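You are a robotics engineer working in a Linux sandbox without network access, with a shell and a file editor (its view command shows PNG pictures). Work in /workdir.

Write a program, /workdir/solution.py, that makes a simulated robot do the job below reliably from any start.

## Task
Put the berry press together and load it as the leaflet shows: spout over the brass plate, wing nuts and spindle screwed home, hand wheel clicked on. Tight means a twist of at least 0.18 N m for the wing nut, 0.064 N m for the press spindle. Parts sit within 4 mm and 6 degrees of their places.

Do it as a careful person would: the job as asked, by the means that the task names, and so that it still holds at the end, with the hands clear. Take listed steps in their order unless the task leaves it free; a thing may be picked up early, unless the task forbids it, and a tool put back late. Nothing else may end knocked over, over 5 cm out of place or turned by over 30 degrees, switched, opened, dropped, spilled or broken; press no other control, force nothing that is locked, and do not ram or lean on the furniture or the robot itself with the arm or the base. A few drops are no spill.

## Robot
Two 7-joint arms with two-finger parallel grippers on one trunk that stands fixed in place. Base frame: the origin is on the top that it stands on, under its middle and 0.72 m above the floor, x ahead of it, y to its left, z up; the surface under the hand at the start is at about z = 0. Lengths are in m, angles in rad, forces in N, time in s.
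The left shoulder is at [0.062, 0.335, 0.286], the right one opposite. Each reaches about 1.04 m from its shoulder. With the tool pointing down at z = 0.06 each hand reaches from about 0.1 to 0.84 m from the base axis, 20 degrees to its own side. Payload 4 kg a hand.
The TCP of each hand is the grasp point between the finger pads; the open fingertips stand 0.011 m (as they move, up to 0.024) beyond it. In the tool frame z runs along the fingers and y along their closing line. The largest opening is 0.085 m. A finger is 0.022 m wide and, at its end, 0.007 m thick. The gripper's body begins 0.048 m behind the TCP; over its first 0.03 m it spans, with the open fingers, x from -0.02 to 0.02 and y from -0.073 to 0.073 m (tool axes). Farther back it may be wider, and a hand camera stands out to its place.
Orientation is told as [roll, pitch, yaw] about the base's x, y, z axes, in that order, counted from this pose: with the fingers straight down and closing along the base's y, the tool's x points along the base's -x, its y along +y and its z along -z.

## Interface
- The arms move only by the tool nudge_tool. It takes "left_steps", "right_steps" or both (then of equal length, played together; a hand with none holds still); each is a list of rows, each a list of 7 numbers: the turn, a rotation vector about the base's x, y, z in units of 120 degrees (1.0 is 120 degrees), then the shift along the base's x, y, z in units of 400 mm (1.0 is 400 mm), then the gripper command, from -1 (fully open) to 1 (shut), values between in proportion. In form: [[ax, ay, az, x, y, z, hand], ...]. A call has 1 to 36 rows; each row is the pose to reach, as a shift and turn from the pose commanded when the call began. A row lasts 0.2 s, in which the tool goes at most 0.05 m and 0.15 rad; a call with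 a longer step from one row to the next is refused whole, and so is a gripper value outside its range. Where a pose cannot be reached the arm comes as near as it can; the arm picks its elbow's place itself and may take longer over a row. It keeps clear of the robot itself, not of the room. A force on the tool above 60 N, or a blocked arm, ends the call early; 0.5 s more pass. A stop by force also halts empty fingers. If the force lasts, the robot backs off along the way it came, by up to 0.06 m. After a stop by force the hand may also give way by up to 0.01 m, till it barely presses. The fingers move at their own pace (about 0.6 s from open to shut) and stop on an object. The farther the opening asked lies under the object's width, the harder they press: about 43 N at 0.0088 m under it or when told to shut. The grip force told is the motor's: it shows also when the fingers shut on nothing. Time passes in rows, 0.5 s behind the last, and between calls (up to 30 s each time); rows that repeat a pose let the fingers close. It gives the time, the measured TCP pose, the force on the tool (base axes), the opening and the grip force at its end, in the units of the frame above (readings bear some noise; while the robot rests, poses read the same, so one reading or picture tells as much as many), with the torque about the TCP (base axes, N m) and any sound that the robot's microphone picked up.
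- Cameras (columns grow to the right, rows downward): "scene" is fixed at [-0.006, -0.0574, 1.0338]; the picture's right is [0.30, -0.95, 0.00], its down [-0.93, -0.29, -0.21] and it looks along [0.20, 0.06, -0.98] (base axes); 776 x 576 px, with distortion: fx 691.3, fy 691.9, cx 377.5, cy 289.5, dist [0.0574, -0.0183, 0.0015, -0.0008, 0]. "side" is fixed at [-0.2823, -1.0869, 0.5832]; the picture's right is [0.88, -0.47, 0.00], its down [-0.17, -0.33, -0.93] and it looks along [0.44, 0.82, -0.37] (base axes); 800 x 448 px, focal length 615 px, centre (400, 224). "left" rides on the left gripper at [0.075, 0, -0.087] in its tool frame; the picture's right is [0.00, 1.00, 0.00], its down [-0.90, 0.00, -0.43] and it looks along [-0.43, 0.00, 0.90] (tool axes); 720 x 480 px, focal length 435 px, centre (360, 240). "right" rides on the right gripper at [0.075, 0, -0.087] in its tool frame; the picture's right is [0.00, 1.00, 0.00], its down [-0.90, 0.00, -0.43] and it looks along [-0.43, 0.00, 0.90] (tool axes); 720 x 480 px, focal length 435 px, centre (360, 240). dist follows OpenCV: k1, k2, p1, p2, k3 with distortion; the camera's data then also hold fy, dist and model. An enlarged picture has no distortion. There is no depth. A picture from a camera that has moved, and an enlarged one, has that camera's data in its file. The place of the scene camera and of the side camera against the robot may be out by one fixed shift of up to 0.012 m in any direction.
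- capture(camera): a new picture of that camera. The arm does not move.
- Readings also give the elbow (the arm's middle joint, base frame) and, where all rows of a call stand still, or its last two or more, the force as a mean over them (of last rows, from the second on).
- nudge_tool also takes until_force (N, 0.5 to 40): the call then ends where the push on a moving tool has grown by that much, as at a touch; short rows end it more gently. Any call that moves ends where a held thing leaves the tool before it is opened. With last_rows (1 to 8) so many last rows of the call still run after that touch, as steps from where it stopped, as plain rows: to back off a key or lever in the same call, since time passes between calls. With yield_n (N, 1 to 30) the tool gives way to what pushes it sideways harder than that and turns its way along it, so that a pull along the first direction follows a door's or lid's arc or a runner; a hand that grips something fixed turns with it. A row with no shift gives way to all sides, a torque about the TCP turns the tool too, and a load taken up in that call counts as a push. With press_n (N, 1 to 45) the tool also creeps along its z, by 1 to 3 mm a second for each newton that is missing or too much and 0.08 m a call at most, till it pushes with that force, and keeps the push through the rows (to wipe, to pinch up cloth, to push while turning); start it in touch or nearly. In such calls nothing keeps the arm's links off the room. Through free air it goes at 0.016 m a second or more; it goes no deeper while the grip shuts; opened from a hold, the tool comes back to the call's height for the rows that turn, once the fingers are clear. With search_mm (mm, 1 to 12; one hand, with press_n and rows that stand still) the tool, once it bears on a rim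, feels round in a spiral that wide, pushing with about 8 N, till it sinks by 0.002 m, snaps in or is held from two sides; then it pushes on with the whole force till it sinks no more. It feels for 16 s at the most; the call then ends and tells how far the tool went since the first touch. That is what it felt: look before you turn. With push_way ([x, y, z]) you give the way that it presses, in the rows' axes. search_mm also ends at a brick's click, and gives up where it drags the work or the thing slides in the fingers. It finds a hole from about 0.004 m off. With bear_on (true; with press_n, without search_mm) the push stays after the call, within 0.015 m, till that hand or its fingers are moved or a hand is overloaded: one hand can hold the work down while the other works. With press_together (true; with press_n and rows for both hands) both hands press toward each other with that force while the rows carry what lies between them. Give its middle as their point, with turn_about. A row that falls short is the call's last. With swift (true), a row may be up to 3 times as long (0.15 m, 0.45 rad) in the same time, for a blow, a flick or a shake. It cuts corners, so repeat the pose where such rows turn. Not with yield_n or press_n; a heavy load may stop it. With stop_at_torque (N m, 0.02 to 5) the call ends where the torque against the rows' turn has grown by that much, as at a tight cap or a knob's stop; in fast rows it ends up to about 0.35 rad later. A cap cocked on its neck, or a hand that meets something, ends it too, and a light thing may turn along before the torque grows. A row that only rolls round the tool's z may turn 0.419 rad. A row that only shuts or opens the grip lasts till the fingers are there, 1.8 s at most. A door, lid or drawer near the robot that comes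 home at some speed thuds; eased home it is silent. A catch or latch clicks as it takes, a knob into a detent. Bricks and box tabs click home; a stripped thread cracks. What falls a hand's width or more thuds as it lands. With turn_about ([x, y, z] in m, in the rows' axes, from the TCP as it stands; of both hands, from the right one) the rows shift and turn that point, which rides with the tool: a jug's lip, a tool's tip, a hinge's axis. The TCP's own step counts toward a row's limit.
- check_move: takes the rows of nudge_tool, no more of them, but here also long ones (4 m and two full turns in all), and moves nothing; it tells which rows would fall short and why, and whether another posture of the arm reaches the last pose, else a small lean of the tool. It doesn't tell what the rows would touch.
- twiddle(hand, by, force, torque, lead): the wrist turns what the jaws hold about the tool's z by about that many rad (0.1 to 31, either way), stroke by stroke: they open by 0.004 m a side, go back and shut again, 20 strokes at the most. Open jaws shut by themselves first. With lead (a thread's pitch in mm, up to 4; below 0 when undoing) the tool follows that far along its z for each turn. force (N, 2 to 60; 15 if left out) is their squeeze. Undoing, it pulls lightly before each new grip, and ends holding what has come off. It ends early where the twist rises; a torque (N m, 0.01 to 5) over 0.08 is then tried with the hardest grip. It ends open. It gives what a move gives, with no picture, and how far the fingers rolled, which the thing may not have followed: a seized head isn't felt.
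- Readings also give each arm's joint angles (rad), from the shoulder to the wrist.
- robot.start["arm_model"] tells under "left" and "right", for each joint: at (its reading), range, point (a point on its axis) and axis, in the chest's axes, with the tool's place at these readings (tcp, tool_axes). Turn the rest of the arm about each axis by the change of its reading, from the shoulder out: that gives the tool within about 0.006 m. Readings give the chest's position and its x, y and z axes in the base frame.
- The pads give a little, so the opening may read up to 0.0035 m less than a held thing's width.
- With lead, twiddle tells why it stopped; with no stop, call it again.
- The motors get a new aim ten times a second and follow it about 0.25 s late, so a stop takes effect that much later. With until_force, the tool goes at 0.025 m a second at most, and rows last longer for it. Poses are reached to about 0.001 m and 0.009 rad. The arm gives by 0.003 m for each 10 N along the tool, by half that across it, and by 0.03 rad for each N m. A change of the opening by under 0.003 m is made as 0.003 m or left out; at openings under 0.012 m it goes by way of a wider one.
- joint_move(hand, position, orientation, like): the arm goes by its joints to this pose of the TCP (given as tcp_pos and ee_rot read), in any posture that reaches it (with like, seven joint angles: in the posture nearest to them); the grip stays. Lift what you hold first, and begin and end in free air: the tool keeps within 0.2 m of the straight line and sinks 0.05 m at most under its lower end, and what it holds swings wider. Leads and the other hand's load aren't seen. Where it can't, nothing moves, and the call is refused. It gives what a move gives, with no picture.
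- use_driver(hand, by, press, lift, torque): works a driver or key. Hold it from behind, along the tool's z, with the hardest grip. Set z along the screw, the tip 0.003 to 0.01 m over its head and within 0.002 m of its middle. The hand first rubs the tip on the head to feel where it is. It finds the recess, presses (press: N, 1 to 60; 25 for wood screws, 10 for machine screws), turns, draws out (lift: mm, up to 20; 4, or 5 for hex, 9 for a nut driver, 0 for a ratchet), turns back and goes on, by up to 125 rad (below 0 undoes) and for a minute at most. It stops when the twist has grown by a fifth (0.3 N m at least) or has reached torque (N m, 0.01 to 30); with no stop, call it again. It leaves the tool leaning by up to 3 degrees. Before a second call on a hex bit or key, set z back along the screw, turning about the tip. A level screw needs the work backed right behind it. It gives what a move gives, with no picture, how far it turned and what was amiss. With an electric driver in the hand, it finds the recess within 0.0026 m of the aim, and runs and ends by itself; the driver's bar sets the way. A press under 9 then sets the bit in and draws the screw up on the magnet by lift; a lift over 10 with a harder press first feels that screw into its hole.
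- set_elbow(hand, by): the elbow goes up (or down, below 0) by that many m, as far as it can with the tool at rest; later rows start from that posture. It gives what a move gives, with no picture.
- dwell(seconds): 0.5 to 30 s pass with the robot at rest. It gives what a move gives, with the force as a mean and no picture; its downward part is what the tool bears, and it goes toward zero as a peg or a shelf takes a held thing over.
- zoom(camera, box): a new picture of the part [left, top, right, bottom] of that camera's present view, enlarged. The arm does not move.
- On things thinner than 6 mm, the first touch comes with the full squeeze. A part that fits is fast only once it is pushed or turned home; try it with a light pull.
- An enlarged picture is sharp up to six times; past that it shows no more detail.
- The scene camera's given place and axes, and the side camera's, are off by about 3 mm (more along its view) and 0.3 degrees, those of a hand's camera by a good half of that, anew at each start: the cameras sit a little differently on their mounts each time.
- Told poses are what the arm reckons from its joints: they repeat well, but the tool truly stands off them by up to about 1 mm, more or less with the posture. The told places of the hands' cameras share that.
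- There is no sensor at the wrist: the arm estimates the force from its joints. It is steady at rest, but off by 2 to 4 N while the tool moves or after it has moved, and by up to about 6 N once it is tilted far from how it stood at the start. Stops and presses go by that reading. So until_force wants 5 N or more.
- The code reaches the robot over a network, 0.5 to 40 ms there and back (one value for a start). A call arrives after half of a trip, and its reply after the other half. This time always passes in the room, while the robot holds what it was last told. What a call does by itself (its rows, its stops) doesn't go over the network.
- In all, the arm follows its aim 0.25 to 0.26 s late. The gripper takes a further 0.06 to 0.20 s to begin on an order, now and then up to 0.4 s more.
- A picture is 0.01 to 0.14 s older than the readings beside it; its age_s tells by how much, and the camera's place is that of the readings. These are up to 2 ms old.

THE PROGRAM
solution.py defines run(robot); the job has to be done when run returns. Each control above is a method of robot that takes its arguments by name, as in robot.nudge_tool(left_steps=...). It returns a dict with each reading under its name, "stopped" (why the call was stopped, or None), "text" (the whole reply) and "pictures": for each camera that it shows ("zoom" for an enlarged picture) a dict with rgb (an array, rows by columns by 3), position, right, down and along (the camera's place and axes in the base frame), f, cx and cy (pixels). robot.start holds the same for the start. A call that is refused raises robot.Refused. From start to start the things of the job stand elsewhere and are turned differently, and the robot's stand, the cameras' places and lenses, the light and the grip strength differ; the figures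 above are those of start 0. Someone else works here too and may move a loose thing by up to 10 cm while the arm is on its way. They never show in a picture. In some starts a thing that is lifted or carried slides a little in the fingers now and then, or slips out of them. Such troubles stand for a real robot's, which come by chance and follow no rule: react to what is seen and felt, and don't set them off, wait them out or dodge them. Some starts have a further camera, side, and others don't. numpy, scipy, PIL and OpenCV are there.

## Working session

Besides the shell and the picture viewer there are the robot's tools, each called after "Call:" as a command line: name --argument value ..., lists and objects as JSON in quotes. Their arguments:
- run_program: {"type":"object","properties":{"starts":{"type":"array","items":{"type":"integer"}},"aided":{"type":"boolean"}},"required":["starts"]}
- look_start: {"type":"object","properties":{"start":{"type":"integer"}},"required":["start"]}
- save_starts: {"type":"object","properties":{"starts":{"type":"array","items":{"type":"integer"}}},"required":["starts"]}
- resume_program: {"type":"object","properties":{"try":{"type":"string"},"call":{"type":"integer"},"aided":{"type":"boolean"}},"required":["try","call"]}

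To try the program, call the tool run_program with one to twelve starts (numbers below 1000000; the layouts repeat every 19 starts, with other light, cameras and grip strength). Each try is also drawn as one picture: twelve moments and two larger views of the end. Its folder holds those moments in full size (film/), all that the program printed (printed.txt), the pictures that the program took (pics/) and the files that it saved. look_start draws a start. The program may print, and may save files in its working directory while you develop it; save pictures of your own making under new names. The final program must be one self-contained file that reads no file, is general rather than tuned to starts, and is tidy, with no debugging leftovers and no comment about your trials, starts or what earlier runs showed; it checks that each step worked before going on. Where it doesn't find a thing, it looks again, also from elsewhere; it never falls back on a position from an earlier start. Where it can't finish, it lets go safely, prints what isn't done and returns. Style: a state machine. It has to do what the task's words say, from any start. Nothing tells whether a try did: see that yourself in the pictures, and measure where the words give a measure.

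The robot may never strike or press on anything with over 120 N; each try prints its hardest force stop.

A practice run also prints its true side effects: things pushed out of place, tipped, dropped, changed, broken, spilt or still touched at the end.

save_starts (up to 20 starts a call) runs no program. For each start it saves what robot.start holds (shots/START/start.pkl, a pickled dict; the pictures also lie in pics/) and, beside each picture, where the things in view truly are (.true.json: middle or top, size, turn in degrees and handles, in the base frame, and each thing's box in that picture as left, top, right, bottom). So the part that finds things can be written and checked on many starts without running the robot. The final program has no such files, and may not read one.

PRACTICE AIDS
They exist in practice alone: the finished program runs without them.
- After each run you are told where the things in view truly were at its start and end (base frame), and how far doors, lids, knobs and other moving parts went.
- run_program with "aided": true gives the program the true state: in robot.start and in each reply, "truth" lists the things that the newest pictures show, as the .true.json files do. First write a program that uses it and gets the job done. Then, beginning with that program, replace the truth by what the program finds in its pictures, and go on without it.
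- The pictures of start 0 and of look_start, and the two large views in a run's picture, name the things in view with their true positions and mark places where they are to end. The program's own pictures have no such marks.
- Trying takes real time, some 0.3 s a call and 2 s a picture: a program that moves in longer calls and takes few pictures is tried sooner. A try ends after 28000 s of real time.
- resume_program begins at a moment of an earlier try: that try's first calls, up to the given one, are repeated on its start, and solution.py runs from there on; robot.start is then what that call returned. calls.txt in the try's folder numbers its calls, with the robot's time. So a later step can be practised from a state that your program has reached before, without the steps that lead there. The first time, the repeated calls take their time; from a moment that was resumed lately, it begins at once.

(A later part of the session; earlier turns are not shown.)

```bash
cd /workdir && cat src/20_view.py src/22_survey.py src/40_scene.py
```

```text
# ----------------------------------------------------------------------------
# Pictures, and fitting the models to them
# ----------------------------------------------------------------------------

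class Picture:
    """One picture with its sharp edges, sorted by their direction for quick look-up."""

    BINS = 12

    def __init__(self, data):
        self.f, self.cx, self.cy = data["f"], data["cx"] - 0.5, data["cy"] - 0.5
        self.rgb = np.ascontiguousarray(data["rgb"], np.uint8)
        self.height, self.width = self.rgb.shape[:2]
        self._find_edges()
        self._nearest = None

    def shrunk(self, by, hue_only=False):
        """A smaller copy, in which threads and knurls melt into plain outlines."""
        rows, cols = self.height // by, self.width // by
        rgb = cv2.resize(self.rgb[:rows * by, :cols * by], (cols, rows), interpolation=cv2.INTER_AREA)
        if hue_only:
            soft = cv2.GaussianBlur(rgb.astype(np.float32), (0, 0), 0.7) + 8
            rgb = np.minimum(128 * soft / soft.mean(2, keepdims=True), 255)
        return Picture({"rgb": rgb, "f": self.f / by, "cx": (self.cx + 0.5) / by, "cy": (self.cy + 0.5) / by})

    def _find_edges(self):
        image = np.sqrt(self.rgb.astype(np.float32) + 30) * 22

        def gradient(sigma):
            soft = cv2.GaussianBlur(image, (0, 0), sigma)
            return cv2.Sobel(soft, -1, 1, 0, scale=1 / 8), cv2.Sobel(soft, -1, 0, 1, scale=1 / 8)

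        def total(channels):
            return channels[..., 0] + channels[..., 1] + channels[..., 2]

        (gx, gy), (wide_x, wide_y) = gradient(0.9), gradient(3.0)
        xx, xy, yy = total(gx * gx), total(gx * gy), total(gy * gy)
        strength = np.sqrt((xx + yy) / 2 + np.hypot((xx - yy) / 2, xy))
        sine, cosine, energy = (cv2.GaussianBlur(v, (0, 0), 1.3) for v in (2 * xy, xx - yy, xx + yy))
        across = 0.5 * np.arctan2(sine, cosine)
        nx, ny = np.cos(across), np.sin(across)
        sharp = np.sqrt(total(((gx - wide_x) * nx[..., None] + (gy - wide_y) * ny[..., None]) ** 2))
        v, u = np.indices(strength.shape, dtype=np.float32)
        ahead = cv2.remap(strength, u + nx, v + ny, cv2.INTER_LINEAR)
        behind = cv2.remap(strength, u - nx, v - ny, cv2.INTER_LINEAR)
        grain = max(0.3, np.percentile(sharp[::3, ::3], 40))
        keep = (strength >= ahead) & (strength > behind) & (sharp > 2 * grain) & (sharp > 0.3 * strength)
        keep &= (strength > 2.2 * grain) & (np.hypot(sine, cosine) > 0.55 * energy)
        keep &= strength > 0.2 * cv2.dilate(strength, np.ones((9, 9), np.uint8))
        keep[:3] = keep[-3:] = keep[:, :3] = keep[:, -3:] = False
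        count, chain = cv2.connectedComponents(keep.astype(np.uint8))
        keep &= (np.bincount(chain[keep], sharp[keep] / grain - 2, count) > 14)[chain]
        shift = 0.5 * (ahead - behind)[keep] / (2 * strength - ahead - behind)[keep]
        self.normals = np.column_stack([nx[keep], ny[keep]])
        self.edges = np.column_stack([u[keep], v[keep]]) + shift[:, None] * self.normals
        self.normals = np.vstack([[1, 0], self.normals]).astype(np.float32)[:65535]
        self.edges = np.vstack([[-9999, -9999], self.edges]).astype(np.float32)[:65535]

    def nearest(self, u, v, across):
        """For each place, the index of the nearest edge point whose normal is about `across`."""
        if self._nearest is None:
            self._nearest = np.zeros((self.BINS, self.height, self.width), np.uint16)
            cols, rows = np.round(self.edges).astype(int).T
            for k in range(self.BINS):
                alike = np.abs(self.normals[1:] @ compass(k * np.pi / self.BINS)[:2]) > np.cos(17 * DEG)
                index = np.flatnonzero(alike) + 1
                if len(index):
                    empty = np.ones((self.height, self.width), np.uint8)
                    empty[rows[index], cols[index]] = 0
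                    _, label = cv2.distanceTransformWithLabels(empty, cv2.DIST_L2, 5, labelType=cv2.DIST_LABEL_PIXEL)
                    table = np.zeros(label.max() + 1, np.uint16)
                    table[label[rows[index], cols[index]]] = index
                    self._nearest[k] = table[label]
        return self._nearest[np.round(across * self.BINS / np.pi).astype(int) % self.BINS,
                             np.clip(v + 0.5, 0, self.height - 1).astype(int),
                             np.clip(u + 0.5, 0, self.width - 1).astype(int)]


class View:
    """A picture, its camera's pose in some frame, and what blocks its sight there."""

    def __init__(self, picture, camera, blockers=()):
        self.picture, self.camera, self.blockers = picture, camera, list(blockers)
        self.eye = camera[:3, 3]

    def within(self, frame):
        """The same view, told in the axes of `frame`."""
        back = inv(frame)
        return View(self.picture, back @ self.camera, [(shape, back @ at) for shape, at in self.blockers])

    def behind(self, solids):
        """The same view, with more solids that block its sight."""
        return View(self.picture, self.camera, self.blockers + list(solids))

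    def coarser(self, at, grain, hue_only=False):
        """The same view with pixels of about `grain` mm at the point `at`."""
        by = int(np.clip(round(grain * MM * self.picture.f / np.linalg.norm(at - self.eye)), 1, 6))
        return View(self.picture.shrunk(by, hue_only), self.camera, self.blockers) if by > 1 or hue_only else self

    def project(self, points):
        p, local = self.picture, (points - self.eye) @ self.camera[:3, :3]
        depth = np.maximum(local[..., 2], 0.005)
        return p.cx + p.f * local[..., 0] / depth, p.cy + p.f * local[..., 1] / depth, depth

    def shows(self, u, v, border=3):
        return (u > border) & (v > border) & (u < self.picture.width - border) & (v < self.picture.height - border)

    def rays(self, u, v):
        p = self.picture
        return np.stack([(u - p.cx) / p.f, (v - p.cy) / p.f, np.ones_like(u)], -1) @ self.camera[:3, :3].T

    def covered(self, solids):
        """The pixels that show the solids, or nearly."""
        rows, cols = self.picture.height, self.picture.width
        v, u = np.mgrid[1:rows:3, 1:cols:3].astype(float)
        mask = np.zeros(u.shape, np.uint8)
        for shape, at in solids:
            us, vs, _ = self.project(apply(at, shape.corners))
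            box = (u > us.min()) & (u < us.max()) & (v > vs.min()) & (v < vs.max())
            beyond = apply(inv(at), self.eye + 2 * self.rays(u[box], v[box]))
            mask[box] |= shape.hides(beyond[None], apply(inv(at), self.eye)[None])[0]
        return cv2.resize(cv2.dilate(mask, None), (cols, rows), interpolation=cv2.INTER_NEAREST) > 0

    def sight(self, shape, poses, pick):
        """The picked edge points of the shape at each pose, in its own axes, and which are in sight."""
        eyes = apply(inv(poses), self.eye)
        points = shape.edges(eyes, pick)
        clear = ~shape.hides(points, eyes, shape.rounded)
        toward = apply(poses, shape.centre) - self.eye
        for blocker, at in self.blockers:
            aside = apply(at, blocker.centre) - self.eye
            if angle(toward, aside).min() < 1.3 * (shape.radius / np.linalg.norm(toward[0])
                                                   + blocker.radius / np.linalg.norm(aside)):
                clear &= ~blocker.hides(apply(inv(at) @ poses, points), apply(inv(at), self.eye)[None])
        return points, clear

    def match(self, points, tangents):
        """Pair model points with picture edges: the edges' planes of sight, the distances, a pixel's size."""
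        p = self.picture
        u, v, depth = self.project(points)
        t = tangents @ self.camera[:3, :3]
        du, dv = t[..., 0] - t[..., 2] * (u - p.cx) / p.f, t[..., 1] - t[..., 2] * (v - p.cy) / p.f
        index = p.nearest(u, v, np.arctan2(du, -dv))
        (eu, ev), (nu, nv) = p.edges.T[:, index], p.normals.T[:, index]
        planes = np.stack([nu, nv, -(nu * (eu - p.cx) + nv * (ev - p.cy)) / p.f], -1) @ self.camera[:3, :3].T
        across, along = (u - eu) * nu + (v - ev) * nv, (v - ev) * nu - (u - eu) * nv
        pixel = depth / p.f
        return planes, np.hypot(across, np.maximum(np.abs(along) - 1, 0)) * pixel, pixel, self.shows(u, v)


def fit(shape, poses, views, widths, samples=10 ** 6, free=ANY_WAY):
    """Pull each pose onto the edges in the views, with ever narrower `widths` (mm) of attraction.

    `free` tells which turns and shifts about x, y and z are allowed. Gives the poses, the best
    first, and for each the share of its visible edges that the pictures bear out.
    """
    pick = np.unique(np.linspace(0, len(shape.points) - 1, min(samples, len(shape.points))).astype(int))
    poses, free = poses.copy(), np.asarray(free, float)
    for step, width in enumerate([*widths, widths[-1]]):
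        if step % 4 == 0 or step == len(widths):
            sights = [view.sight(shape, poses, pick) for view in views]
        centre = apply(poses, shape.centre)
        tangents = shape.tangents[pick] @ np.swapaxes(poses[:, :3, :3], 1, 2)
        normal, pull = np.zeros((len(poses), 6, 6)), np.zeros((len(poses), 6, 1))
        found, expected = np.zeros((2, len(poses)))
        for view, (local, clear) in zip(views, sights):
            points = apply(poses, local)
            planes, apart, pixel, shown = view.match(points, tangents)
            weight = (clear & shown) / (1 + (apart / np.maximum(width * MM, 1.5 * pixel)) ** 2) ** 2
            rows = np.concatenate([np.cross(points - centre[:, None], planes) / shape.radius, planes], -1) * free
            weighted = np.swapaxes(rows * weight[..., None], 1, 2)
            normal += weighted @ rows
            pull -= weighted @ np.sum(planes * (points - view.eye), -1, keepdims=True)
            found += weight.sum(1)
            expected += (clear & shown).sum(1)
        if step == len(widths):
            shares = found / np.maximum(expected, 0.15 * len(pick))
            order = np.argsort(-shares * found ** 0.5)
            return poses[order], shares[order]
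        change = np.linalg.solve(normal + np.eye(6) * (0.002 * width * found + 1e-3)[:, None, None], pull)[..., 0]
        poses[:, :3, :3] = rot(change[:, :3] / shape.radius) @ poses[:, :3, :3]
        poses[:, :3, 3] = centre + change[:, 3:] - poses[:, :3, :3] @ shape.centre


def refine(thing, starts, views, reach=6, free=ANY_WAY):
    """The pose that suits the views best, and its share; sought within about `reach` mm of the starts."""
    shape, random = thing.shape, np.random.default_rng(0)
    at = apply(starts[0], shape.centre)
    coarse = [view.coarser(at, thing.grain, hue_only) for view in views for hue_only in {False, thing.by_hue}]
    poses, _ = fit(shape, starts, coarse, np.geomspace(reach, 1, 8), 90, free)
    for spread in (1, 0.6, 0.3):
        best = np.repeat(poses[:6], 10, 0)
        jolt = random.normal(0, min(reach, 3) * spread * MM, (len(best), 6)) * free
        jolt[::10] = 0
        shaken = pose(best[:, :3, 3] + jolt[:, 3:], rot(jolt[:, :3] / shape.radius) @ best[:, :3, :3])
        poses, _ = fit(shape, shaken, coarse, np.geomspace(4 * spread, 0.6, 8), 180, free)
    poses, shares = fit(shape, poses[:4], coarse if thing.by_hue else views, (0.6, 0.5, 0.4, 0.4, 0.4), free=free)
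    return poses[0], shares[0]


class Survey:
    """Views from high up, in which things are sought by their tint first and then by their edges."""

    CELL = 0.004
    GRID = np.stack(np.meshgrid(np.arange(0, 0.8, CELL), np.arange(-0.8, 0.8, CELL), 0.018, indexing="ij"), -1)[:, :, 0]

    def __init__(self, views, robot_solids):
        self.views, self.looks, self.weights = views, [], []
        self.table = np.ones(self.GRID.shape[:2], bool)
        for view in views:
            red, green, blue = cv2.split(np.log(cv2.GaussianBlur(view.picture.rgb.astype(np.float32), (0, 0), 0.8) + 10))
            light = (red + green) / 2
            gy, gx = np.gradient(cv2.GaussianBlur(light, (0, 0), 1))
            xx, xy, yy = (cv2.GaussianBlur(v, (0, 0), 4) for v in (gx * gx, gx * gy, gy * gy))
            busy = 10 * np.sqrt(np.abs((xx + yy) / 2 - np.hypot((xx - yy) / 2, xy)))
            colour = np.dstack([red - green, green - blue, light])
            unhidden = np.pad(~view.covered(view.blockers + robot_solids)[1:-1, 1:-1], 1)
            middle = self._pixels(view, self.GRID[25:140, 65:-65])
            colour -= np.median(colour[middle][unhidden[middle]], axis=0)
            self.looks.append(np.dstack([colour, busy, (xx - yy) / (xx + yy + 1e-6)]))
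            self.weights.append(unhidden.astype(np.float32))

    @staticmethod
    def _pixels(view, points):
        u, v, _ = view.project(points)
        return (np.clip(v + 0.5, 0, view.picture.height - 1).astype(int),
                np.clip(u + 0.5, 0, view.picture.width - 1).astype(int))

    def explain(self, thing):
        """Make the pixels of a thing that was found count for less in the search for others."""
        for view, weights in zip(self.views, self.weights):
            weights[view.covered([(thing.shape, thing.pose)]) & (weights > 0)] = 0.15

    def bound(self, about, width):
        """Search only within `width` to either side of a point, which leaves out the floor."""
        self.table = np.abs(self.GRID[..., 1] - about[1]) < width

    def _likeness(self, maps, points):
        """For each point, how well the views agree that it has the tint, from -1 to 1."""
        total, count = 0, 0.5
        for view, likeness, weights in zip(self.views, maps, self.weights):
            pixels = self._pixels(view, points)
            seen = weights[pixels] > 0
            total, count = total + (2 * likeness[pixels] - 1) * seen, count + seen
        return (total - 0.35) / count

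    def candidates(self, thing, tumbled=False):
        """Poses at which the thing may lie, each with its merit, the likeliest first."""
        shape, found = thing.shape, []
        maps = [np.clip(look @ thing.tint[:-1] - thing.tint[-1], 0, 1) * weights
                for look, weights in zip(self.looks, self.weights)]
        plan = np.maximum(self._likeness(maps, self.GRID) + 0.7, 0)
        size = 0.4 * shape.radius / self.CELL
        blobs = (cv2.GaussianBlur(plan, (0, 0), size) - 0.9 * cv2.GaussianBlur(plan, (0, 0), 2 * size)) * self.table
        peaks = (blobs >= cv2.dilate(blobs, np.ones((5, 5), np.uint8))) & (blobs > 0.2 * blobs.max())
        skin = shape.surface[::len(shape.surface) // 50 + 1]
        for rank, spot in enumerate(self.GRID[peaks][np.argsort(-blobs[peaks])[:14]]):
            if any(merit > max(0.33, 0.75 - 0.07 * rank) for merit, _ in found):
                break
            views = [view for view, weights in zip(self.views, self.weights) if weights[self._pixels(view, spot)]]
            views = sorted(views, key=lambda view: np.linalg.norm(view.eye - spot))[:4]
            views = self.views if shape.radius > 0.2 else views
            if not views:
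                continue
            near, around = (thing.guesses(spot, spread * shape.radius, count, tumbled)
                            for spread, count in ((0.15, 1500), (0.5, 600)))
            for poses in (near, around):
                poses[:, 2, 3] += 0.005 - thing.lowest(poses)
            widths = np.geomspace(max(5, 0.1 * shape.radius / MM), 3, 4)
            by_tint = near[np.argsort(-self._likeness(maps, apply(near, skin)).mean(1))[:160:2]]
            by_edges = fit(shape, around, views, widths[:3], 36, ON_TABLE)[0][:60]
            for poses in (by_tint, by_edges):
                best, share = refine(thing, fit(shape, poses, views, widths, 60, ON_TABLE)[0], views, free=thing.free)
                afloat = max(0, abs(thing.lowest(best) - 0.005) - 0.008) / 0.015
                like = self._likeness(maps, apply(best, skin)).mean()
                found.append((share * (1.3 + like) * len(views) / (len(views) + 1) / (1 + afloat), best))
        return sorted(found, key=lambda entry: -entry[0])


# ----------------------------------------------------------------------------
# Planning where the hands go
# ----------------------------------------------------------------------------

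def clearance(points, solids, far=0.03):
    """For each set of points, how far it stays from the solids, up to `far`."""
    room = np.full(len(points), far)
    low, high = points.min(1) - far, points.max(1) + far
    for shape, at in solids:
        corners = apply(at, shape.corners)
        sets = np.flatnonzero(np.all((low < corners.max(0)) & (high > corners.min(0)), axis=1))
        local = apply(inv(at), points[sets])
        near = np.all((local > shape.corners.min(0) - far) & (local < shape.corners.max(0) + far), axis=2)
        if near.any():
            np.minimum.at(room, sets[np.nonzero(near)[0]], shape.distance(local[near]))
    return room


@functools.lru_cache(None)
def hand_points(width, slack):
    """Points on the fingertips, and on the rest of the hand, as it opens from `width` by `slack` mm."""
    fingers = np.vstack([finger_shape(round(min(gap, WIDE_OPEN))).surface for gap in (width, width + slack)])
    tips = fingers[:, 2] > (finger_reach(width) - 22) * MM
    return fingers[tips], np.vstack([fingers[~tips][::5], PALM.surface])


def tightness(tips, rest):
    """A cost for the room left at the fingertips and at the rest of the hand; infinite where they touch."""
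    return np.where((tips > 0) & (rest > 2 * MM), np.exp(-np.abs(tips) / 0.002) + 2 * np.exp(-np.abs(rest) / 0.007), np.inf)


def standoff(part, grip):
    """The shift along the fingers that takes them from the grip to just before the part."""
    nearest = apply(inv(grip.tool), part.shape.corners)[:, 2].min()
    return pose(-np.clip(finger_reach(grip.width) * MM - nearest + 0.015, 0.03, 0.05) * Z)


class Scene:
    """Everything that a hand has to keep clear of."""

    def __init__(self, link, things):
        self.things = things
        self.arms = [Arm(link, name, self) for name in HANDS]
        self.trunk = [(MAST, pose())] + [(COLUMN, pose(arm.chain.shoulder * [1, 1, 0])) for arm in self.arms]

    def other(self, arm):
        return self.arms[arm is self.arms[0]]

    def solids(self, without=()):
        """The things that lie where they were last seen, as shapes with poses."""
        without = [*without, *(arm.held for arm in self.arms)]
        return [(t.shape, t.pose) for t in self.things if t.pose is not None and t not in without]

    def obstacles(self, arm, without=()):
        """The things and the robot's trunk; also the other arm, if `arm` is given."""
        solids = self.solids(without) + self.trunk
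        return solids + self.other(arm).hand_solids() + self.other(arm).arm_solids() if arm else solids

    def room(self, arm, tools, points, without=(), far=0.03):
        """For each tool pose, how far the points (in the tool's axes) stay from all obstacles, up to `far`."""
        world = apply(tools, points)
        return np.minimum(clearance(world, self.obstacles(arm, without), far), world[..., 2].min(1))

    def crowding(self, tools, width, slack, part):
        tips, rest = hand_points(width, slack)
        return tightness(self.room(None, tools, tips, [part], 0.01), self.room(None, tools, rest, [part]))

    def placings(self, arm, part, in_hand, width):
        """The tool poses at which the part would be let go in its place, with their costs, the best first."""
        turns = turn(np.outer(np.arange(0, 360, 15 if part.thread else part.period or 15) * DEG, Z))
        tools = pose(part.fall * Z) @ part.seat @ turns @ inv(in_hand)
        lifted = pose((part.entry - part.fall + HOVER) * Z) @ tools
        costs = arm.chain.strain(tools) + arm.chain.strain(lifted)
        if part.thread:
            costs += 2 * arm.chain.strain(tools[:, None] @ stroke(FIRST_STROKE)).max(1)
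        able = np.isfinite(costs)
        if able.any():
            costs[able] += np.maximum(*(self.crowding(at[able], width, LET_GO, part) for at in (tools, lifted)))
        return [(costs[i], tools[i]) for i in np.argsort(costs) if np.isfinite(costs[i])]

    def takeovers(self, part, holder, width):
        """The grips by which a second hand could take the part from a hand at `holder` in the part's axes."""
        solids = [(finger_shape(round(min(gap, WIDE_OPEN))), holder) for gap in (width, width + SLACK)] + [(PALM, holder)]
        options = []
        for grip in part.grips:
            if grip.final and grip.tool[2, 2] < -0.999:
                tools = np.array([grip.tool, grip.tool @ pose(-0.015 * Z), grip.tool @ pose(-0.04 * Z)])
                rooms = (clearance(apply(tools, points), solids) for points in hand_points(grip.width, SLACK))
                options.append((grip.cost + tightness(*rooms).max(), grip))
        return sorted((option for option in options if np.isfinite(option[0])), key=lambda option: option[0])

    def pickups(self, part):
        """Yield arm, grip and opening for each way to pick the part up and carry on with it, the best first."""
        tools = part.pose @ np.array([grip.tool for grip in part.grips])
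        queue, onward = [], {}
        for side, arm in enumerate(self.arms):
            costs = ([grip.cost for grip in part.grips] + 0.5 * angle(tools[:, :3, 2], -Z) ** 2
                     + np.maximum(arm.chain.strain(tools), arm.chain.strain(pose(0.05 * Z) @ tools))
                     + 2.5 * max(0, -arm.side * part.centre[1]))
            queue += [(cost, side, i, 0) for i, cost in enumerate(costs) if np.isfinite(cost) and tools[i, 2, 2] < -0.4]
        heapq.heapify(queue)
        while queue:
            cost, side, i, gap = heapq.heappop(queue)
            arm, grip = self.arms[side], part.grips[i]
            if gap:
                yield arm, grip, gap
                continue
            if part.shape.distance(apply(grip.tool, np.vstack(hand_points(grip.width + 3, 0)))).min() < 0:
                continue
            way = tools[i] @ pose(np.outer((0, -0.015, -0.04), Z))
            crowding, slack = min((self.crowding(way, grip.width, slack, part).max() + 0.1 * (SLACK - slack), slack)
                                  for slack in (SLACK, LET_GO))
            if np.isfinite(crowding):
                in_hand = inv(grip.tool)
                key = side, (in_hand[:3, 0 if part.period else 2:].round(4) + 0.0).tobytes()
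                if key not in onward:
                    onward[key] = (self.placings(arm, part, in_hand, grip.width) if grip.final
                                   else self.takeovers(part, grip.tool, grip.width))
                if onward[key]:
                    gap = min(WIDE_OPEN, grip.width + slack)
                    heapq.heappush(queue, (cost + crowding + onward[key][0][0], side, i, gap))

    def meetings(self, giver):
        """Yield the giving hand's pose and the taking hand's grip for each way to hand a part over, the best first."""
        part, taker, holder = giver.held, self.other(giver), inv(giver.in_hand)
        spots = np.array(list(itertools.product((0.3, 0.37, 0.44), np.arange(-0.3, 0.31, 0.075), (0.07, 0.12, 0.2))))
        turns = [rot(yaw * DEG * Z) @ rot(roll * DEG * X) @ rot(pitch * DEG * Y)
                 for yaw in range(-60, 61, 20) for roll in (-20, 0, 20) for pitch in (-25, 0, 25)]
        frames = pose(spots[:, None], turns).reshape(-1, 4, 4)
        over_press = np.linalg.norm(frames[:, :2, 3] - part.foot.pose[:2, 3], axis=1) < 0.15
        options = []
        for cost, grip in self.takeovers(part, holder, giver.hold.width):
            up, toward_giver = -unit(holder[:3, 2] + grip.tool[:3, 2]), unit(grip.tool[:3, 2] - holder[:3, 2])
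            leftward = giver.side * toward_giver
            poses = frames @ inv(pose(part.shape.centre, np.column_stack([np.cross(leftward, up), leftward, up])))
            costs = (cost + giver.chain.strain(poses @ holder) + taker.chain.strain(poses @ grip.tool)
                     + taker.chain.strain(poses @ grip.tool @ pose(-0.1 * Z)) + 6 * frames[:, 2, 3] + over_press
                     + 0.5 * np.linalg.norm(rotvec(frames), axis=1)
                     + np.linalg.norm(frames[:, :3, 3] - giver.tool[:3, 3], axis=1))
            options += [(costs[i], poses[i], grip) for i in np.flatnonzero(np.isfinite(costs))]
        for _, at, grip in sorted(options, key=lambda option: option[0])[:4000]:
            way = at @ grip.tool @ pose([(0, 0, 0), (0, -0.05, -0.08), (0, 0.05, -0.08)])
            if (self.room(None, way, taker.body_points(grip.width + SLACK)[::5]).min() > 0.02
                    and self.room(None, (at @ holder)[None], giver.body_points()[::5]).min() > 0.02):
                yield at @ holder, grip
```

```bash
cd /workdir && cat src/10_shape.py src/12_parts.py; cat dev/debug.py dev/build.py dev/x1.py dev/x.py dev/core.py dev/show.py; ls; ls runs 2>/dev/null
```

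```text
# ----------------------------------------------------------------------------
# Models of the things: their sharp edges and their solid bodies
# ----------------------------------------------------------------------------

class Shape:
    """Edges to look for, and solids that hide edges or stand in the way. Built in mm.

    A rounded shape shows its edges only where they make its outline.
    """

    def __init__(self, spacing, rounded=False):
        self.spacing, self.rounded = spacing, rounded
        self.points = np.zeros((0, 3))
        self.tangents = np.zeros((0, 3))
        self.flanks = np.zeros(0)
        self.tubes = []
        self.hulls = []
        self.facets = []
        self.corners = np.zeros((0, 3))

    def _edge(self, points, tangents, flank=0.0):
        self.points = np.vstack([self.points, points * MM])
        self.tangents = np.vstack([self.tangents, np.broadcast_to(unit(tangents), points.shape)])
        self.flanks = np.r_[self.flanks, np.full(len(points), flank * MM)]
        return self

    def _solid(self, corners):
        self.corners = np.vstack([self.corners, corners * MM])
        self.centre = (self.corners.min(0) + self.corners.max(0)) / 2
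        self.radius = np.linalg.norm(self.corners - self.centre, axis=1).max()
        return self

    def ring(self, r, z, x=0, y=0):
        a = np.linspace(0, 2 * np.pi, max(12, int(2 * np.pi * r / self.spacing)), endpoint=False)
        return self._edge(r * compass(a) + [x, y, z], compass(a + np.pi / 2))

    def line(self, a, b, flank=0.0):
        a, b = np.asarray(a, float), np.asarray(b, float)
        count = max(1, round(np.linalg.norm(b - a) / self.spacing))
        return self._edge(a + np.outer((np.arange(count) + 0.5) / count, b - a), b - a, flank)

    def loop(self, corners):
        for a, b in zip(corners, np.roll(corners, 1, 0)):
            self.line(a, b)
        return self

    def frame(self, xs, ys, z):
        return self.loop([(xs[0], ys[0], z), (xs[1], ys[0], z), (xs[1], ys[1], z), (xs[0], ys[1], z)])

    def wall(self, r, z0, z1, x=0, y=0):
        """The two outlines of a cylinder, which shift with the place of the eye."""
        return self.line((x, y, z0), (x, y, z1), r).line((x, y, z0), (x, y, z1), -r)

    def tube(self, r, z0, z1, bore=0, x=0, y=0):
        self.tubes.append([v * MM for v in (r, z0, z1, bore, x, y)])
        rim = r * compass(np.arange(24) * 15 * DEG)
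        return self._solid(np.vstack([rim + [x, y, z0], rim + [x, y, z1]]))

    def hull(self, corners):
        corners = np.asarray(corners, float)
        hull = ConvexHull(corners * MM)
        self.hulls.append(np.unique(hull.equations.round(6) + 0.0, axis=0).astype(np.float32))
        self.facets.extend(hull.points[hull.simplices])
        return self._solid(corners)

    def box(self, xs, ys, zs):
        return self.hull(list(itertools.product(xs, ys, zs)))

    def surface(self):
        """Points spread over the solids."""
        step, found = max(self.spacing, 3) * MM, []
        for r, z0, z1, bore, x, y in self.tubes:
            circles = [(r, z) for z in np.linspace(z0, z1, int((z1 - z0) / step) + 2)]
            circles += itertools.product(np.arange(bore, r, step), (z0, z1))
            found += [a * compass(np.linspace(0, 2 * np.pi, int(2 * np.pi * a / step) + 2)) + [x, y, z]
                      for a, z in circles]
        for facet in self.facets:
            n = int(np.linalg.norm(facet - np.roll(facet, 1, 0), axis=1).max() / step) + 1
            found.append(np.array([(i, j, n - i - j) for i in range(n + 1) for j in range(n + 1 - i)]) @ facet / n)
        found = np.vstack([self.corners] + found)
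        return found[np.unique(np.round(found / step), axis=0, return_index=True)[1]]

    def edges(self, eyes, pick):
        """The picked edge points as seen from each eye: eyes by points by 3."""
        way = eyes[:, None] - self.points[pick]
        side = unit(np.stack([-way[..., 1], way[..., 0], np.zeros(way.shape[:2])], -1))
        return self.points[pick] + side * self.flanks[pick, None]

    def hides(self, points, eyes, beyond=False, graze=0.0008):
        """Whether the line of sight from each point to its eye runs through a solid, also `beyond` the point."""
        way = unit(eyes[:, None] - points).astype(np.float32) + np.float32(1e-7)
        points = points.astype(np.float32)
        hidden = np.zeros(points.shape[:2], bool)
        flat = way[..., 0] ** 2 + way[..., 1] ** 2
        skin, begin = 0.3 * graze, -1 if beyond else 0
        for r, z0, z1, bore, x, y in self.tubes:
            a, b = (z0 + skin - points[..., 2]) / way[..., 2], (z1 - skin - points[..., 2]) / way[..., 2]
            px, py = points[..., 0] - x, points[..., 1] - y
            mid = -(px * way[..., 0] + py * way[..., 1]) / flat
            miss = px ** 2 + py ** 2 - mid ** 2 * flat
            half = np.sqrt(np.maximum((r - skin) ** 2 - miss, 0) / flat)
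            enter = np.maximum(np.maximum(np.minimum(a, b), mid - half), begin)
            leave = np.minimum(np.maximum(a, b), mid + half)
            depth = leave - enter
            if bore:
                half = np.sqrt(np.maximum((bore + skin) ** 2 - miss, 0) / flat)
                depth -= np.maximum(np.minimum(leave, mid + half) - np.maximum(enter, mid - half), 0)
            hidden |= depth > graze
        for planes in self.hulls:
            slope = planes[:, :3] @ way.reshape(-1, 3).T + np.float32(1e-9)
            reach = -(planes[:, :3] @ points.reshape(-1, 3).T + planes[:, 3:] + skin) / slope
            enter = np.where(slope < 0, reach, begin).max(0)
            leave = np.where(slope > 0, reach, 9).min(0)
            hidden |= (leave - enter > graze).reshape(hidden.shape)
        return hidden

    def distance(self, points):
        """About how far each point is outside the solids; below zero inside."""
        best = np.full(len(points), np.inf)
        for r, z0, z1, bore, x, y in self.tubes:
            radial = np.hypot(points[:, 0] - x, points[:, 1] - y)
            a = np.maximum(radial - r, bore - radial) if bore else radial - r
            b = np.maximum(z0 - points[:, 2], points[:, 2] - z1)
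            best = np.minimum(best, np.where((a > 0) & (b > 0), np.hypot(a, b), np.maximum(a, b)))
        for planes in self.hulls:
            best = np.minimum(best, (planes[:, :3] @ points.T + planes[:, 3:]).max(0))
        return best


POST = 69            # mm from the middle of the press to each post
FLIP = rot(X * np.pi)


def foot_shape():
    """The origin is under the middle of the ring; the brass plate lies toward -y."""
    s = Shape(3).box((-86, 86), (-74, 60), (0, 13.2)).tube(55.8, 12, 20.2, bore=52)
    s.ring(55.8, 20.1).ring(52, 20.4).frame((-32.4, 32.4), (-70, -57.6), 13.9)
    s.frame((-85.8, 85.8), (-73.5, 59.4), 12.9)
    for x in (-POST, POST):
        s.tube(7.5, 12, 112.8, x=x).wall(7.55, 20, 112, x=x).ring(7.55, 112.8, x=x)
        s.tube(4, 112, 138.9, x=x).wall(4.05, 114, 137, x=x).ring(3.1, 139.7, x=x)
    return s


def pan_shape():
    """The spout points toward -y."""
    s = Shape(2).tube(50.8, 0, 23.9, bore=47.5).tube(50.8, 0, 3.5).box((-8.6, 8.6), (-76, -50), (9, 11))
    s.ring(50.8, 23.9).ring(47.5, 23.8).ring(50.9, 1).wall(50.9, 2, 23)
    s.spacing = 1
    for side in (-1, 1):
        s.box((6.4 * side, 8.6 * side), (-76, -50), (9, 21.2))
        for x, z in ((8.6, 21.2), (6.4, 21.2), (8.6, 9)):
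            s.line((x * side, -52, z), (x * side, -76, z))
    return s.line((-8, -76.2, 10.3), (8, -76.2, 10.3))


def strainer_shape():
    s = Shape(2).tube(46, 0, 4).tube(28.7, 3, 12.6).tube(27.2, 12, 14)
    return s.ring(46, 4).ring(46, 0).ring(28.7, 4).ring(28.7, 12.6).ring(27.2, 14)


def cage_shape():
    s = Shape(2).tube(36, 0, 60, bore=30.5).wall(36.4, 1, 59)
    for z in (0, 60):
        s.ring(35.8, z).ring(30.5, z)
    for z in (7, 15, 45, 53):
        s.ring(36.6, z)
    return s


def pouch_shape():
    s = Shape(1.5, rounded=True).wall(26.7, 10, 26)
    for r, z in ((26.7, 10), (26, 5.4), (24.6, 2), (20, -0.5)):
        s.tube(r, z, 36 - z).ring(r, z).ring(r, 36 - z)
    return s


def plate_shape():
    s = Shape(1.5).tube(29, 0, 10).tube(7, 9, 22.4).tube(5.6, 22, 24).ring(29, 10).ring(29, 0).wall(29, 0, 10)
    s.spacing = 0.8
    return s.ring(7, 22.4).ring(5.6, 24).wall(7, 11, 22)


def block_shape():
    s = Shape(1).tube(17, 0, 16, bore=8).tube(17, 15, 21.1).tube(16, 21, 22).wall(17, 0, 21)
    return s.ring(9, 22.3).ring(16, 22.1).ring(17, 21.1).ring(17, 15.6).ring(17, 0).ring(8, 0)


def yoke_shape():
    s = Shape(2.5).box((-84, 84), (-14, 14), (0, 11.8)).tube(12.6, 11, 17.4, bore=6.6)
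    s.frame((-84, 84), (-14, 14), 11.8).frame((-84, 84), (-14, 14), 0)
    s.spacing = 1
    for z in (0, 11.8):
        s.ring(5, z, x=POST).ring(5, z, x=-POST)
    return s.ring(12.6, 17.4).ring(6.6, 17.3).ring(7.4, 18).ring(6.6, 0)


def nut_shape():
    """The wings stand along x."""
    s = Shape(0.8).tube(8, 0, 9.6, bore=4.3).wall(8, 1, 9).ring(8, 9.5).ring(8, 0.5)
    s.ring(4.3, 9.5).ring(5, 10.1).ring(4.3, 0.4)
    wing = [(8.2, 2.2), (11.7, 3.3), (17.8, 9.9), (17.9, 17.6), (13.4, 19), (6.9, 10.9)]
    for side in (-1, 1):
        s.hull([(side * x, y, z) for x, z in wing for y in (-1.85, 1.85)])
        for y, ((x0, z0), (x1, z1)) in itertools.product((-1.85, 1.85), zip(wing, wing[1:])):
            s.line((side * x0, y, z0), (side * x1, y, z1))
        for x, z in wing[2:5]:
            s.line((side * x, -1.6, z), (side * x, 1.6, z))
    return s


def spindle_shape():
    """The thread looks thinner than it is, as its flanks mirror what lies behind."""
    s = Shape(0.8).tube(4.6, 0.7, 44).tube(13.6, 43.3, 56.2).tube(4.9, 55, 67.5).tube(3.2, 67, 68.2)
    s.wall(4.6, 2, 38).wall(13.8, 44, 55).wall(4.9, 57, 66)
    return s.ring(4.4, 0.7).ring(13.6, 43.3).ring(13.6, 56.2).ring(3.2, 68.2)


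def wheel_shape():
    s = Shape(1.5).tube(29, 2.5, 10.5, bore=22.9).tube(27, 0.5, 12.5, bore=22.9).tube(11, 0, 15.5)
    s.ring(29, 10.5).ring(29, 2.5).wall(29, 3, 10).ring(11, 15.5).ring(5.5, 0)
    return s.ring(27, 12.5).ring(22.9, 12.5).ring(27, 0.5).ring(22.9, 0.5)


def board_shape():
    return Shape(5).box((-140, 140), (-120, 120), (0, 10)).frame((-140, 140), (-120, 120), 10)


def socket_shape():
    """The wooden socket on one of the boards."""
    s = Shape(1.5).tube(14, 0, 27.8, bore=7).wall(14, 1, 27)
    return s.ring(14, 27.6).ring(7, 27.7).ring(14, 0)


def leaflet_shape():
    """A sheet that leans back on its stand, facing -x."""
    sheet = [(-96, -210, 7), (-96, 210, 7), (53, 210, 264), (53, -210, 264)]
    return Shape(8).hull(sheet + list(itertools.product((-96, 97), (-210, 210), (0,)))).loop(sheet)


def mast_shape():
    """The robot's own mast, between the arms."""
    s = Shape(10).tube(60, 0, 90).box((-120, 90), (-35, 35), (80, 125))
    return s.hull([(x + dx, y, z) for x, z in ((0, 100), (-150, 800)) for dx in (-30, 30) for y in (-30, 30)])


def finger_reach(gap):
    """How far the fingertips stand beyond the TCP at an opening, both in mm."""
    return np.sqrt(57.5 ** 2 - (gap / 2 - 5.5) ** 2) - 33


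def pad_shape(gap):
    """The edges of the two finger pads that the hand's own camera sees."""
    s, tip, inner = Shape(0.5), finger_reach(gap) + 0.8, gap * 0.504
    for side in (-1, 1):
        face, seam, back = side * inner, side * (inner + 1.5), side * (inner + 6.65)
        s.box((-10, 10), (face, back), (tip - 35, tip - 3))
        for x, y in ((11, seam), (11, back), (-11, face)):
            s.line((x, y, tip - 5), (x, y, tip - 36))
        s.line((10.3, face, tip - 2.4), (10.3, back, tip - 2.4)).line((11, seam, tip - 37.5), (11, back, tip - 37.5))
        s.line((6, face, tip), (-6, face, tip))
    return s


@functools.lru_cache(None)
def finger_shape(gap):
    """Both fingers with their links, in the tool's axes, at an opening in whole mm."""
    s, tip, y = Shape(3), finger_reach(gap), gap / 2
    heel = (61 + 0.1 * gap, -68 - 0.3 * gap)
    outlines = [
        (11, [(y, tip), (y + 7, tip), (y + 7, tip - 38), (y, tip - 38)]),
        (8, [(y + 7, tip - 6), (y + 13, tip - 6), (y + 13, tip - 38), (y + 7, tip - 38)]),
        (19.5, [(y, tip - 38), (y + 14, tip - 36), (6, -80), (20, -80)]),
        (13.5, [(y + 13, tip - 36), (y + 28, tip - 43), (y + 32, tip - 50), heel, (heel[0], heel[1] + 9), (30, -88)]),
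    ]
    for side, (half, outline) in itertools.product((-1, 1), outlines):
        s.hull([(x, side * a, b) for a, b in outline for x in (-half, half)])
    return s


def palm_shape():
    """The rest of the hand with its cameras, and the wrist, in the tool's axes."""
    s = Shape(9).hull([(x, side * y, z) for x in (-18, 18) for side in (-1, 1)
                       for y, z in ((20, -48), (43, -80), (38, -105))])
    s.tube(39, -250, -104).tube(46, -355, -250).box((-55, -30), (-18, 18), (-121, -83))
    return s.box((36, 100), (-18, 18), (-125, -83)).box((33, 81), (-46, 46), (-168, -138))


PALM = palm_shape()
MAST = mast_shape()
COLUMN = Shape(10).tube(52, 0, 160).tube(72, 150, 335)
UPPER_ARM = Shape(25).tube(60, 0, 465)
FOREARM = Shape(25).tube(52, 0, 315)




# ---- development only ----
import pickle,time,os,sys,traceback
np.set_printoptions(precision=4,suppress=True,linewidth=200)
LOG=[];VIEWS=[];TAG=[''];FITS=[];SNAPS=[];JOB=[None];TXT=[];TRUTH={}
def say(*a,loud=False):
    s=' '.join(str(x) for x in a);TXT.append(s)
    if loud: print(s[:230])
def fmt(T): return f"{(T[:3,3]/MM).round(1)} tilt {angle(T[:3,2],Z)/DEG:.1f} yaw {heading(T[:3,0])/DEG:.1f}"
_call=Link.call
def _logged(self,control,**a):
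    try: r=_call(self,control,**a)
    except Setback as e: LOG.append((control,a,{'refused':str(e)}));say('REFUSED',e,loud=True);raise
    LOG.append((control,a,{k:v for k,v in r.items() if k!='pictures'}))
    if r.get('truth'): TRUTH['now']=r['truth']
    if control in('nudge_tool','twiddle','joint_move','dwell','check_move'):
        extra=[l.replace("; the commanded pose now lies on the row's line, as far along as the tool got",'').replace('the force on the tool changed by as much as was asked','FORCE') for l in r['text'].split('\n') if not l.startswith(('left_','right_','left joints','right joints','chest','time','every row'))]
        opt={k:v for k,v in a.items() if not k.endswith('steps') and control!='joint_move'}
        h=a.get('hand') or ('left' if 'left_steps' in a else 'right' if 'right_steps' in a else JOB[0].arm.name)
        one=len(a.get(h+'_steps',[]))==1
        if extra or opt or one or control=='joint_move': say('    #',len(LOG),control,h,opt,extra,*([f"z {r[h+'_tcp_pos'][2]/MM:.1f} F",np.round(r[h+'_force'],1),'M',np.round(r[h+'_torque'],3),f"gap {r[h+'_finger_gap']/MM:.1f} grip {r[h+'_gripper_force']} q7 {r[h+'_joint angles'][6]}"] if h+'_force' in r else []))
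    return r
Link.call=_logged
_look=Arm.look
def _looked(self,*a,**k):
    v=_look(self,*a,**k);v.picture.n=len(VIEWS);VIEWS.append(dict(tag=TAG[0],arm=self.name,camera=v.camera,tool=self.tool,gap=self.gap,call=len(LOG),at=a,in_hand=self.in_hand,truth=TRUTH.get('now')));return v
Arm.look=_looked
_refine=refine
def refine(thing,starts,views,reach=6,free=ANY_WAY):
    T,s=_refine(thing,starts,views,reach,free)
    who=sys._getframe(1).f_code.co_name
    if who!='candidates':
        V=VIEWS[views[-1].picture.n];W=V['camera']@inv(views[-1].camera)
        names={id(t.shape):t.name for t in JOB[0].scene.things};names.update({id(finger_shape(g)):g for g in {round(v['gap']) for v in VIEWS[-6:]}|{round(a.gap) for a in JOB[0].scene.arms}});names[id(PALM)]='palm'
        FITS.append(dict(name=thing.name,who=who,views=[v.picture.n for v in views],T=W@T,start=W@starts[0],share=s,frame=W,free=free,reach=reach,blockers=[[(names.get(id(b)),W@at) for b,at in v.blockers] for v in views]))
        c=apply(W@T,thing.shape.centre);tr=[t for t in V['truth'] or [] if t['name']==thing.name];e=''
        if tr: t=min(tr,key=lambda t:np.linalg.norm(c-t['centre']));e=f"err {((c-t['centre'])/MM).round(1)} ttilt {t.get('tilt',0)}"
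        d=apply(T,thing.shape.centre)-apply(starts[0],thing.shape.centre)
        say(f"   fit{len(FITS)-1} {who} {thing.name} s {s:.2f} d {(d/MM).round(1)} r {(rotvec(T@inv(starts[0]))/DEG).round(1)} at {fmt(W@T)}",e)
    return T,s
def snap(job): return dict(v=2,poses=[t.pose for t in job.scene.things],fitted=[p.fitted for p in job.parts],arm=job.arm.name,arms=[(a.mount,a.asked_gap,a.held and job.parts.index(a.held),a.in_hand,a.hold and tuple(a.hold),a.depth_error) for a in job.scene.arms],places=[p.place for p in job.parts])
def restore(job,s):
    for t,p in zip(job.scene.things,s['poses'] if 'v' in s else s['poses'][1::-1]+s['poses'][2:]): t.pose=p
    for t,p,q in zip(job.parts,s['fitted'],s['places']): t.fitted=p;t.place[0,3]=q[0,3]
    for a,(m,g,h,i,hold,de) in zip(job.scene.arms,s['arms']):
        a.mount,a.asked_gap,a.held,a.in_hand,a.hold,a.depth_error=m,g,None if h is None else job.parts[h],i,hold and Grip(*hold),de
        if a.name==s['arm']: job.arm=a
def _wrap(name):
    f=getattr(Job,name)
    def g(self):
        TAG[0]=name+' '+(self.part.name if self.part else '');SNAPS.append((len(LOG),name,snap(self)))
        say(f"[{len(LOG)} t{self.link.readings['time']:.0f} cpu{time.process_time():.0f}] {TAG[0].upper()} {self.arm.name}")
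        try: return f(self)
        except Setback as e: say(f"  [{len(LOG)}] SETBACK in {TAG[0]}: {e}",loud=True);raise
    setattr(Job,name,g)
_take=Arm.take
def _took(self,part,grip):
    say(f"   take {self.name} w {grip.width} cost {grip.cost:.2f} final {grip.final} lean {angle(grip.tool[:3,2],-Z)/DEG:.0f} worldlean {angle((part.pose@grip.tool)[:3,2],-Z)/DEG:.0f} q {self.reading('joint angles').round(2)}");return _take(self,part,grip)
Arm.take=_took
RESUME=None;EXPERIMENT=None
def run(robot):
    t0=time.time()
    for s in State:
        if s is not State.DONE: _wrap(s.name.lower())
    job=None
    try:
        if RESUME:
            for k,v in RESUME[2].items(): robot.start.setdefault(k,v)
            LOG.extend([('old',{},{})]*RESUME[3])
        job=JOB[0]=Job(robot)
        if RESUME: restore(job,RESUME[1])
        if EXPERIMENT: EXPERIMENT(job)
        elif RESUME: job.run(State[RESUME[0].upper()])
        else: job.run()
    except Exception: say(traceback.format_exc());print(traceback.format_exc()[-900:])
    finally:
        say(f"fitted {sum(p.fitted for p in job.parts)}/11 real {time.time()-t0:.0f} cpu {time.process_time():.0f}",loud=True)
        open('log.txt','w').write('\n'.join(TXT)+'\n')
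        pickle.dump(({a:b for a,b in robot.start.items() if a!='pictures'},LOG,VIEWS),open('log.pkl','wb'));pickle.dump((FITS,SNAPS),open('fits.pkl','wb'))
"""build.py [final | RUNDIR CALL [experiment.py]]"""
import sys,glob,pickle,base64
s=''.join(open(f).read() for f in sorted(glob.glob('/workdir/src/*.py')))
a=sys.argv[1:]
if a[:1]!=['final']:
    s+=open('/workdir/dev/debug.py').read()
    if a and not a[0].endswith('.py'):
        F,S=pickle.load(open(a[0]+'/fits.pkl','rb'));st,L,V=pickle.load(open(a[0]+'/log.pkl','rb'))
        n,name,snap=[x for x in S if x[0]<=int(a[1])][-1];print('resume',n,name)
        st=dict(st);[st.update({k:v for k,v in r.items() if k not in('truth','text')}) for c,_,r in L[:int(a[1])]]
        s+=f"import base64\nRESUME=pickle.loads(base64.b64decode({base64.b64encode(pickle.dumps((name,snap,st,int(a[1]))))!r}))\n"
    if a and a[-1].endswith('.py'): s+=open(a[-1]).read()
open('/workdir/solution.py','w').write(s);compile(s,'solution.py','exec')
def st(job,tag=''):
    a=job.arm;r=job.link.readings;p=job.part
    tr=[t for t in r.get('truth') or [] if t['name']==p.name]
    t=min(tr,key=lambda t:np.linalg.norm(t['centre']-a.tool[:3,3])) if tr else {}
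    ft=[t for t in r.get('truth') or [] if t['name']=='press foot']
    say(tag,f"t{r['time']:.0f}",((a.tool[:3,3]-p.seat[:3,3])/MM).round(1),f"q7 {a.reading('joint angles')[6]:.2f} F",a.reading('force'),'M',a.reading('torque').round(2),f"gap {a.gap:.1f}",t.get('centre'),t.get('yaw'),t.get('tilt'),ft and ft[0]['yaw'],str(r['stopped'])[:60],loud=True)
def roll(a,by,step=0.2,dz=0,**o):
    n=int(abs(by)/step)+1
    return a.run([a.aim@pose(dz*s*Z,rot(by*s*Z)) for s in np.arange(1,n+1)/n],**o)
def st(job,tag=''):
    a=job.arm;r=job.link.readings;p=job.part
    tr=[t for t in r.get('truth') or [] if t['name']==p.name]
    t=min(tr,key=lambda t:np.linalg.norm(t['centre']-a.tool[:3,3])) if tr else {}
    ft=[t for t in r.get('truth') or [] if t['name']=='press foot']
    say(tag,f"t{r['time']:.0f}",((a.tool[:3,3]-p.seat[:3,3])/MM).round(1),f"q7 {a.reading('joint angles')[6]:.2f} F",a.reading('force'),'M',a.reading('torque').round(2),f"gap {a.gap:.1f}",t.get('centre'),t.get('yaw'),t.get('tilt'),ft and ft[0]['yaw'],str(r['stopped'])[:60],loud=True)
def roll(a,by,step=0.2,dz=0,**o):
    n=int(abs(by)/step)+1
    return a.run([a.aim@pose(dz*s*Z,rot(by*s*Z)) for s in np.arange(1,n+1)/n],**o)
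def EXPERIMENT(job):
    a=job.arm;p=job.part;a.held=None;p.pose=p.seat;a.asked_gap=36
    roll(a,-FIRST_STROKE,.4);done=0;big=0;step=1.0
    for k in range(45):
        if done+step>FIRST_STROKE: roll(a,-done,.4);done=0
        a.grip(0);m0=a.reading('torque')[2]
        roll(a,step-.001,step/2 if step<.5 else .25);done+=step;r=job.link.readings;m1=a.reading('torque')[2];g=a.gap
        snd=[l for l in r['text'].split('\n') if not l.startswith(('left_','right_','left joints','right joints','chest','time','every row'))]
        a.grip(36);m2=a.reading('torque')[2]
        r=job.link.readings;T={t['name']:t for t in r['truth']}
        say(len(LOG),f"d {m1-m2:.3f} gap {g:.1f}",[(T[n]['yaw'],T[n]['centre'][2]) for n in('press foot','press spindle','thrust block') if n in T],snd,loud=True)
        if T['press spindle']['centre'][2]<.1355: step=.2
        big+=m1-m2>.25
        if big>7 or abs(T['press foot']['yaw']-42)>3: break
import sys,glob,json,pickle,time
sys.path.insert(0,'/workdir/dev')
from common import load
from mont import mont
for _f in sorted(glob.glob('/workdir/src/*.py')): exec(compile(open(_f).read(),_f,'exec'))
np.set_printoptions(precision=3,suppress=True,linewidth=200)
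def draw(view,items,edges=False,crop=None):
    im=view.picture.rgb[:,:,::-1].copy(); k=1;o=np.zeros(2)
    if crop:
        sh,T=items[0]; u,v,d=view.project(apply(T,sh.centre)); r=sh.radius*1.35*view.picture.f/d; k=crop/2/r; o=np.array([u-r,v-r])
        im=cv2.warpAffine(im,np.array([[k,0,-k*o[0]],[0,k,-k*o[1]]]),(crop,crop),flags=cv2.INTER_CUBIC)
    if edges:
        for e in (view.picture.edges[1:]-o)*k: cv2.circle(im,(int(e[0]+.5),int(e[1]+.5)),0,(255,200,0),-1)
    for sh,T in items:
        P,c=view.sight(sh,T[None],np.arange(len(sh.points))); u,v,_=view.project(apply(T,P[0][c[0]]))
        for a,b in zip((u-o[0])*k,(v-o[1])*k):
            if abs(a)<3000 and abs(b)<3000: cv2.circle(im,(int(a*16),int(b*16)),16,(0,255,0),-1,cv2.LINE_AA,4)
    return im
def load_run(d):
    start,LOG,VIEWS=pickle.load(open(d+'/log.pkl','rb'))
    pics=[p for p in sorted(glob.glob(d+'/pics/*.png'),key=lambda p:int(p.split('/')[-1].split('_')[0])) if '/000_' not in p]
    for v,p in zip(VIEWS,pics): v['file']=p
    return start,LOG,VIEWS
def mkview(v):
    return View(Picture(load(v['file'])),v['camera'],[(finger_shape(round(v['gap'])),v['tool'])])
def fmt(T): return f"{(T[:3,3]/MM).round(1)} tilt {angle(T[:3,2],Z)/DEG:.1f} yaw {heading(T[:3,0])/DEG:.1f}"
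_d=open('/workdir/dev/debug.py').read();exec(_d[_d.index('def restore('):_d.index('def _wrap(')])
class Fake:
    class Refused(Exception): pass
    def __init__(s,st): s.start=st
    def check_move(s,**k): return {'text':''}
def job_at(d,call):
    F,S=pickle.load(open(d+'/fits.pkl','rb'));st,L,V=load_run(d);st=dict(st)
    for c,_,r in L[:call]: st.update(r)
    job=Job(Fake(st));s=[x for x in S if x[0]<=call][-1][2]
    restore(job,s)
    return job
@functools.lru_cache(None)
def _things(d): return {t.name:t for t in Job(Fake(load_run(d)[0])).scene.things}
def get_fit(d,i):
    f=pickle.load(open(d+'/fits.pkl','rb'))[0][i];V=load_run(d)[2];T=_things('/workdir/runs/008_start0')
    views=[View(Picture(load(V[n]['file'])),V[n]['camera'],[(PALM if b=='palm' else finger_shape(b) if isinstance(b,int) else T[b].shape,at) for b,at in bl if b is not None]) for n,bl in zip(f['views'],f['blockers'])]
    f['truth']=[t for t in V[f['views'][-1]]['truth'] or [] if t['name']==f['name']]
    return f,T[f['name']],views
"""show.py [size] RUN:i,j ... draws fits"""
from core import *
a=sys.argv[1:];size=int(a.pop(0)) if a[0].isdigit() else 0;ims=[];lab=[]
for x in a:
    d,ii=x.split(':')
    for i in ii.split(','):
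        f,th,views=get_fit('/workdir/runs/'+d,int(i))
        for v in views: ims.append(draw(v,[(th.shape,f['T'])],crop=size or None));lab.append(f"{d} {i} {f['who']} {f['share']:.2f}")
if not size: ims=[cv2.resize(i,(600,400),interpolation=cv2.INTER_AREA) for i in ims]
mont(ims,min(len(ims),1800//(size or 600)),'/workdir/view/a.png',labels=lab)
dev
pics
runs
shots
solution.py
src
start0
view
002_start14
003_start12
004_start8
005_start8
006_start0
006_start7
007_start20
007_start24
007_start25
007_start29
007_start30
007_start32
007_start35
007_start37
008_start0
008_start8
009_start0
009_start8
010_start0
010_start7
010_start8
011_start8
012_start0
012_start7
012_start8
013_start8
014_start8
015_start8
016_start8
017_start8
018_start8
019_start8
```

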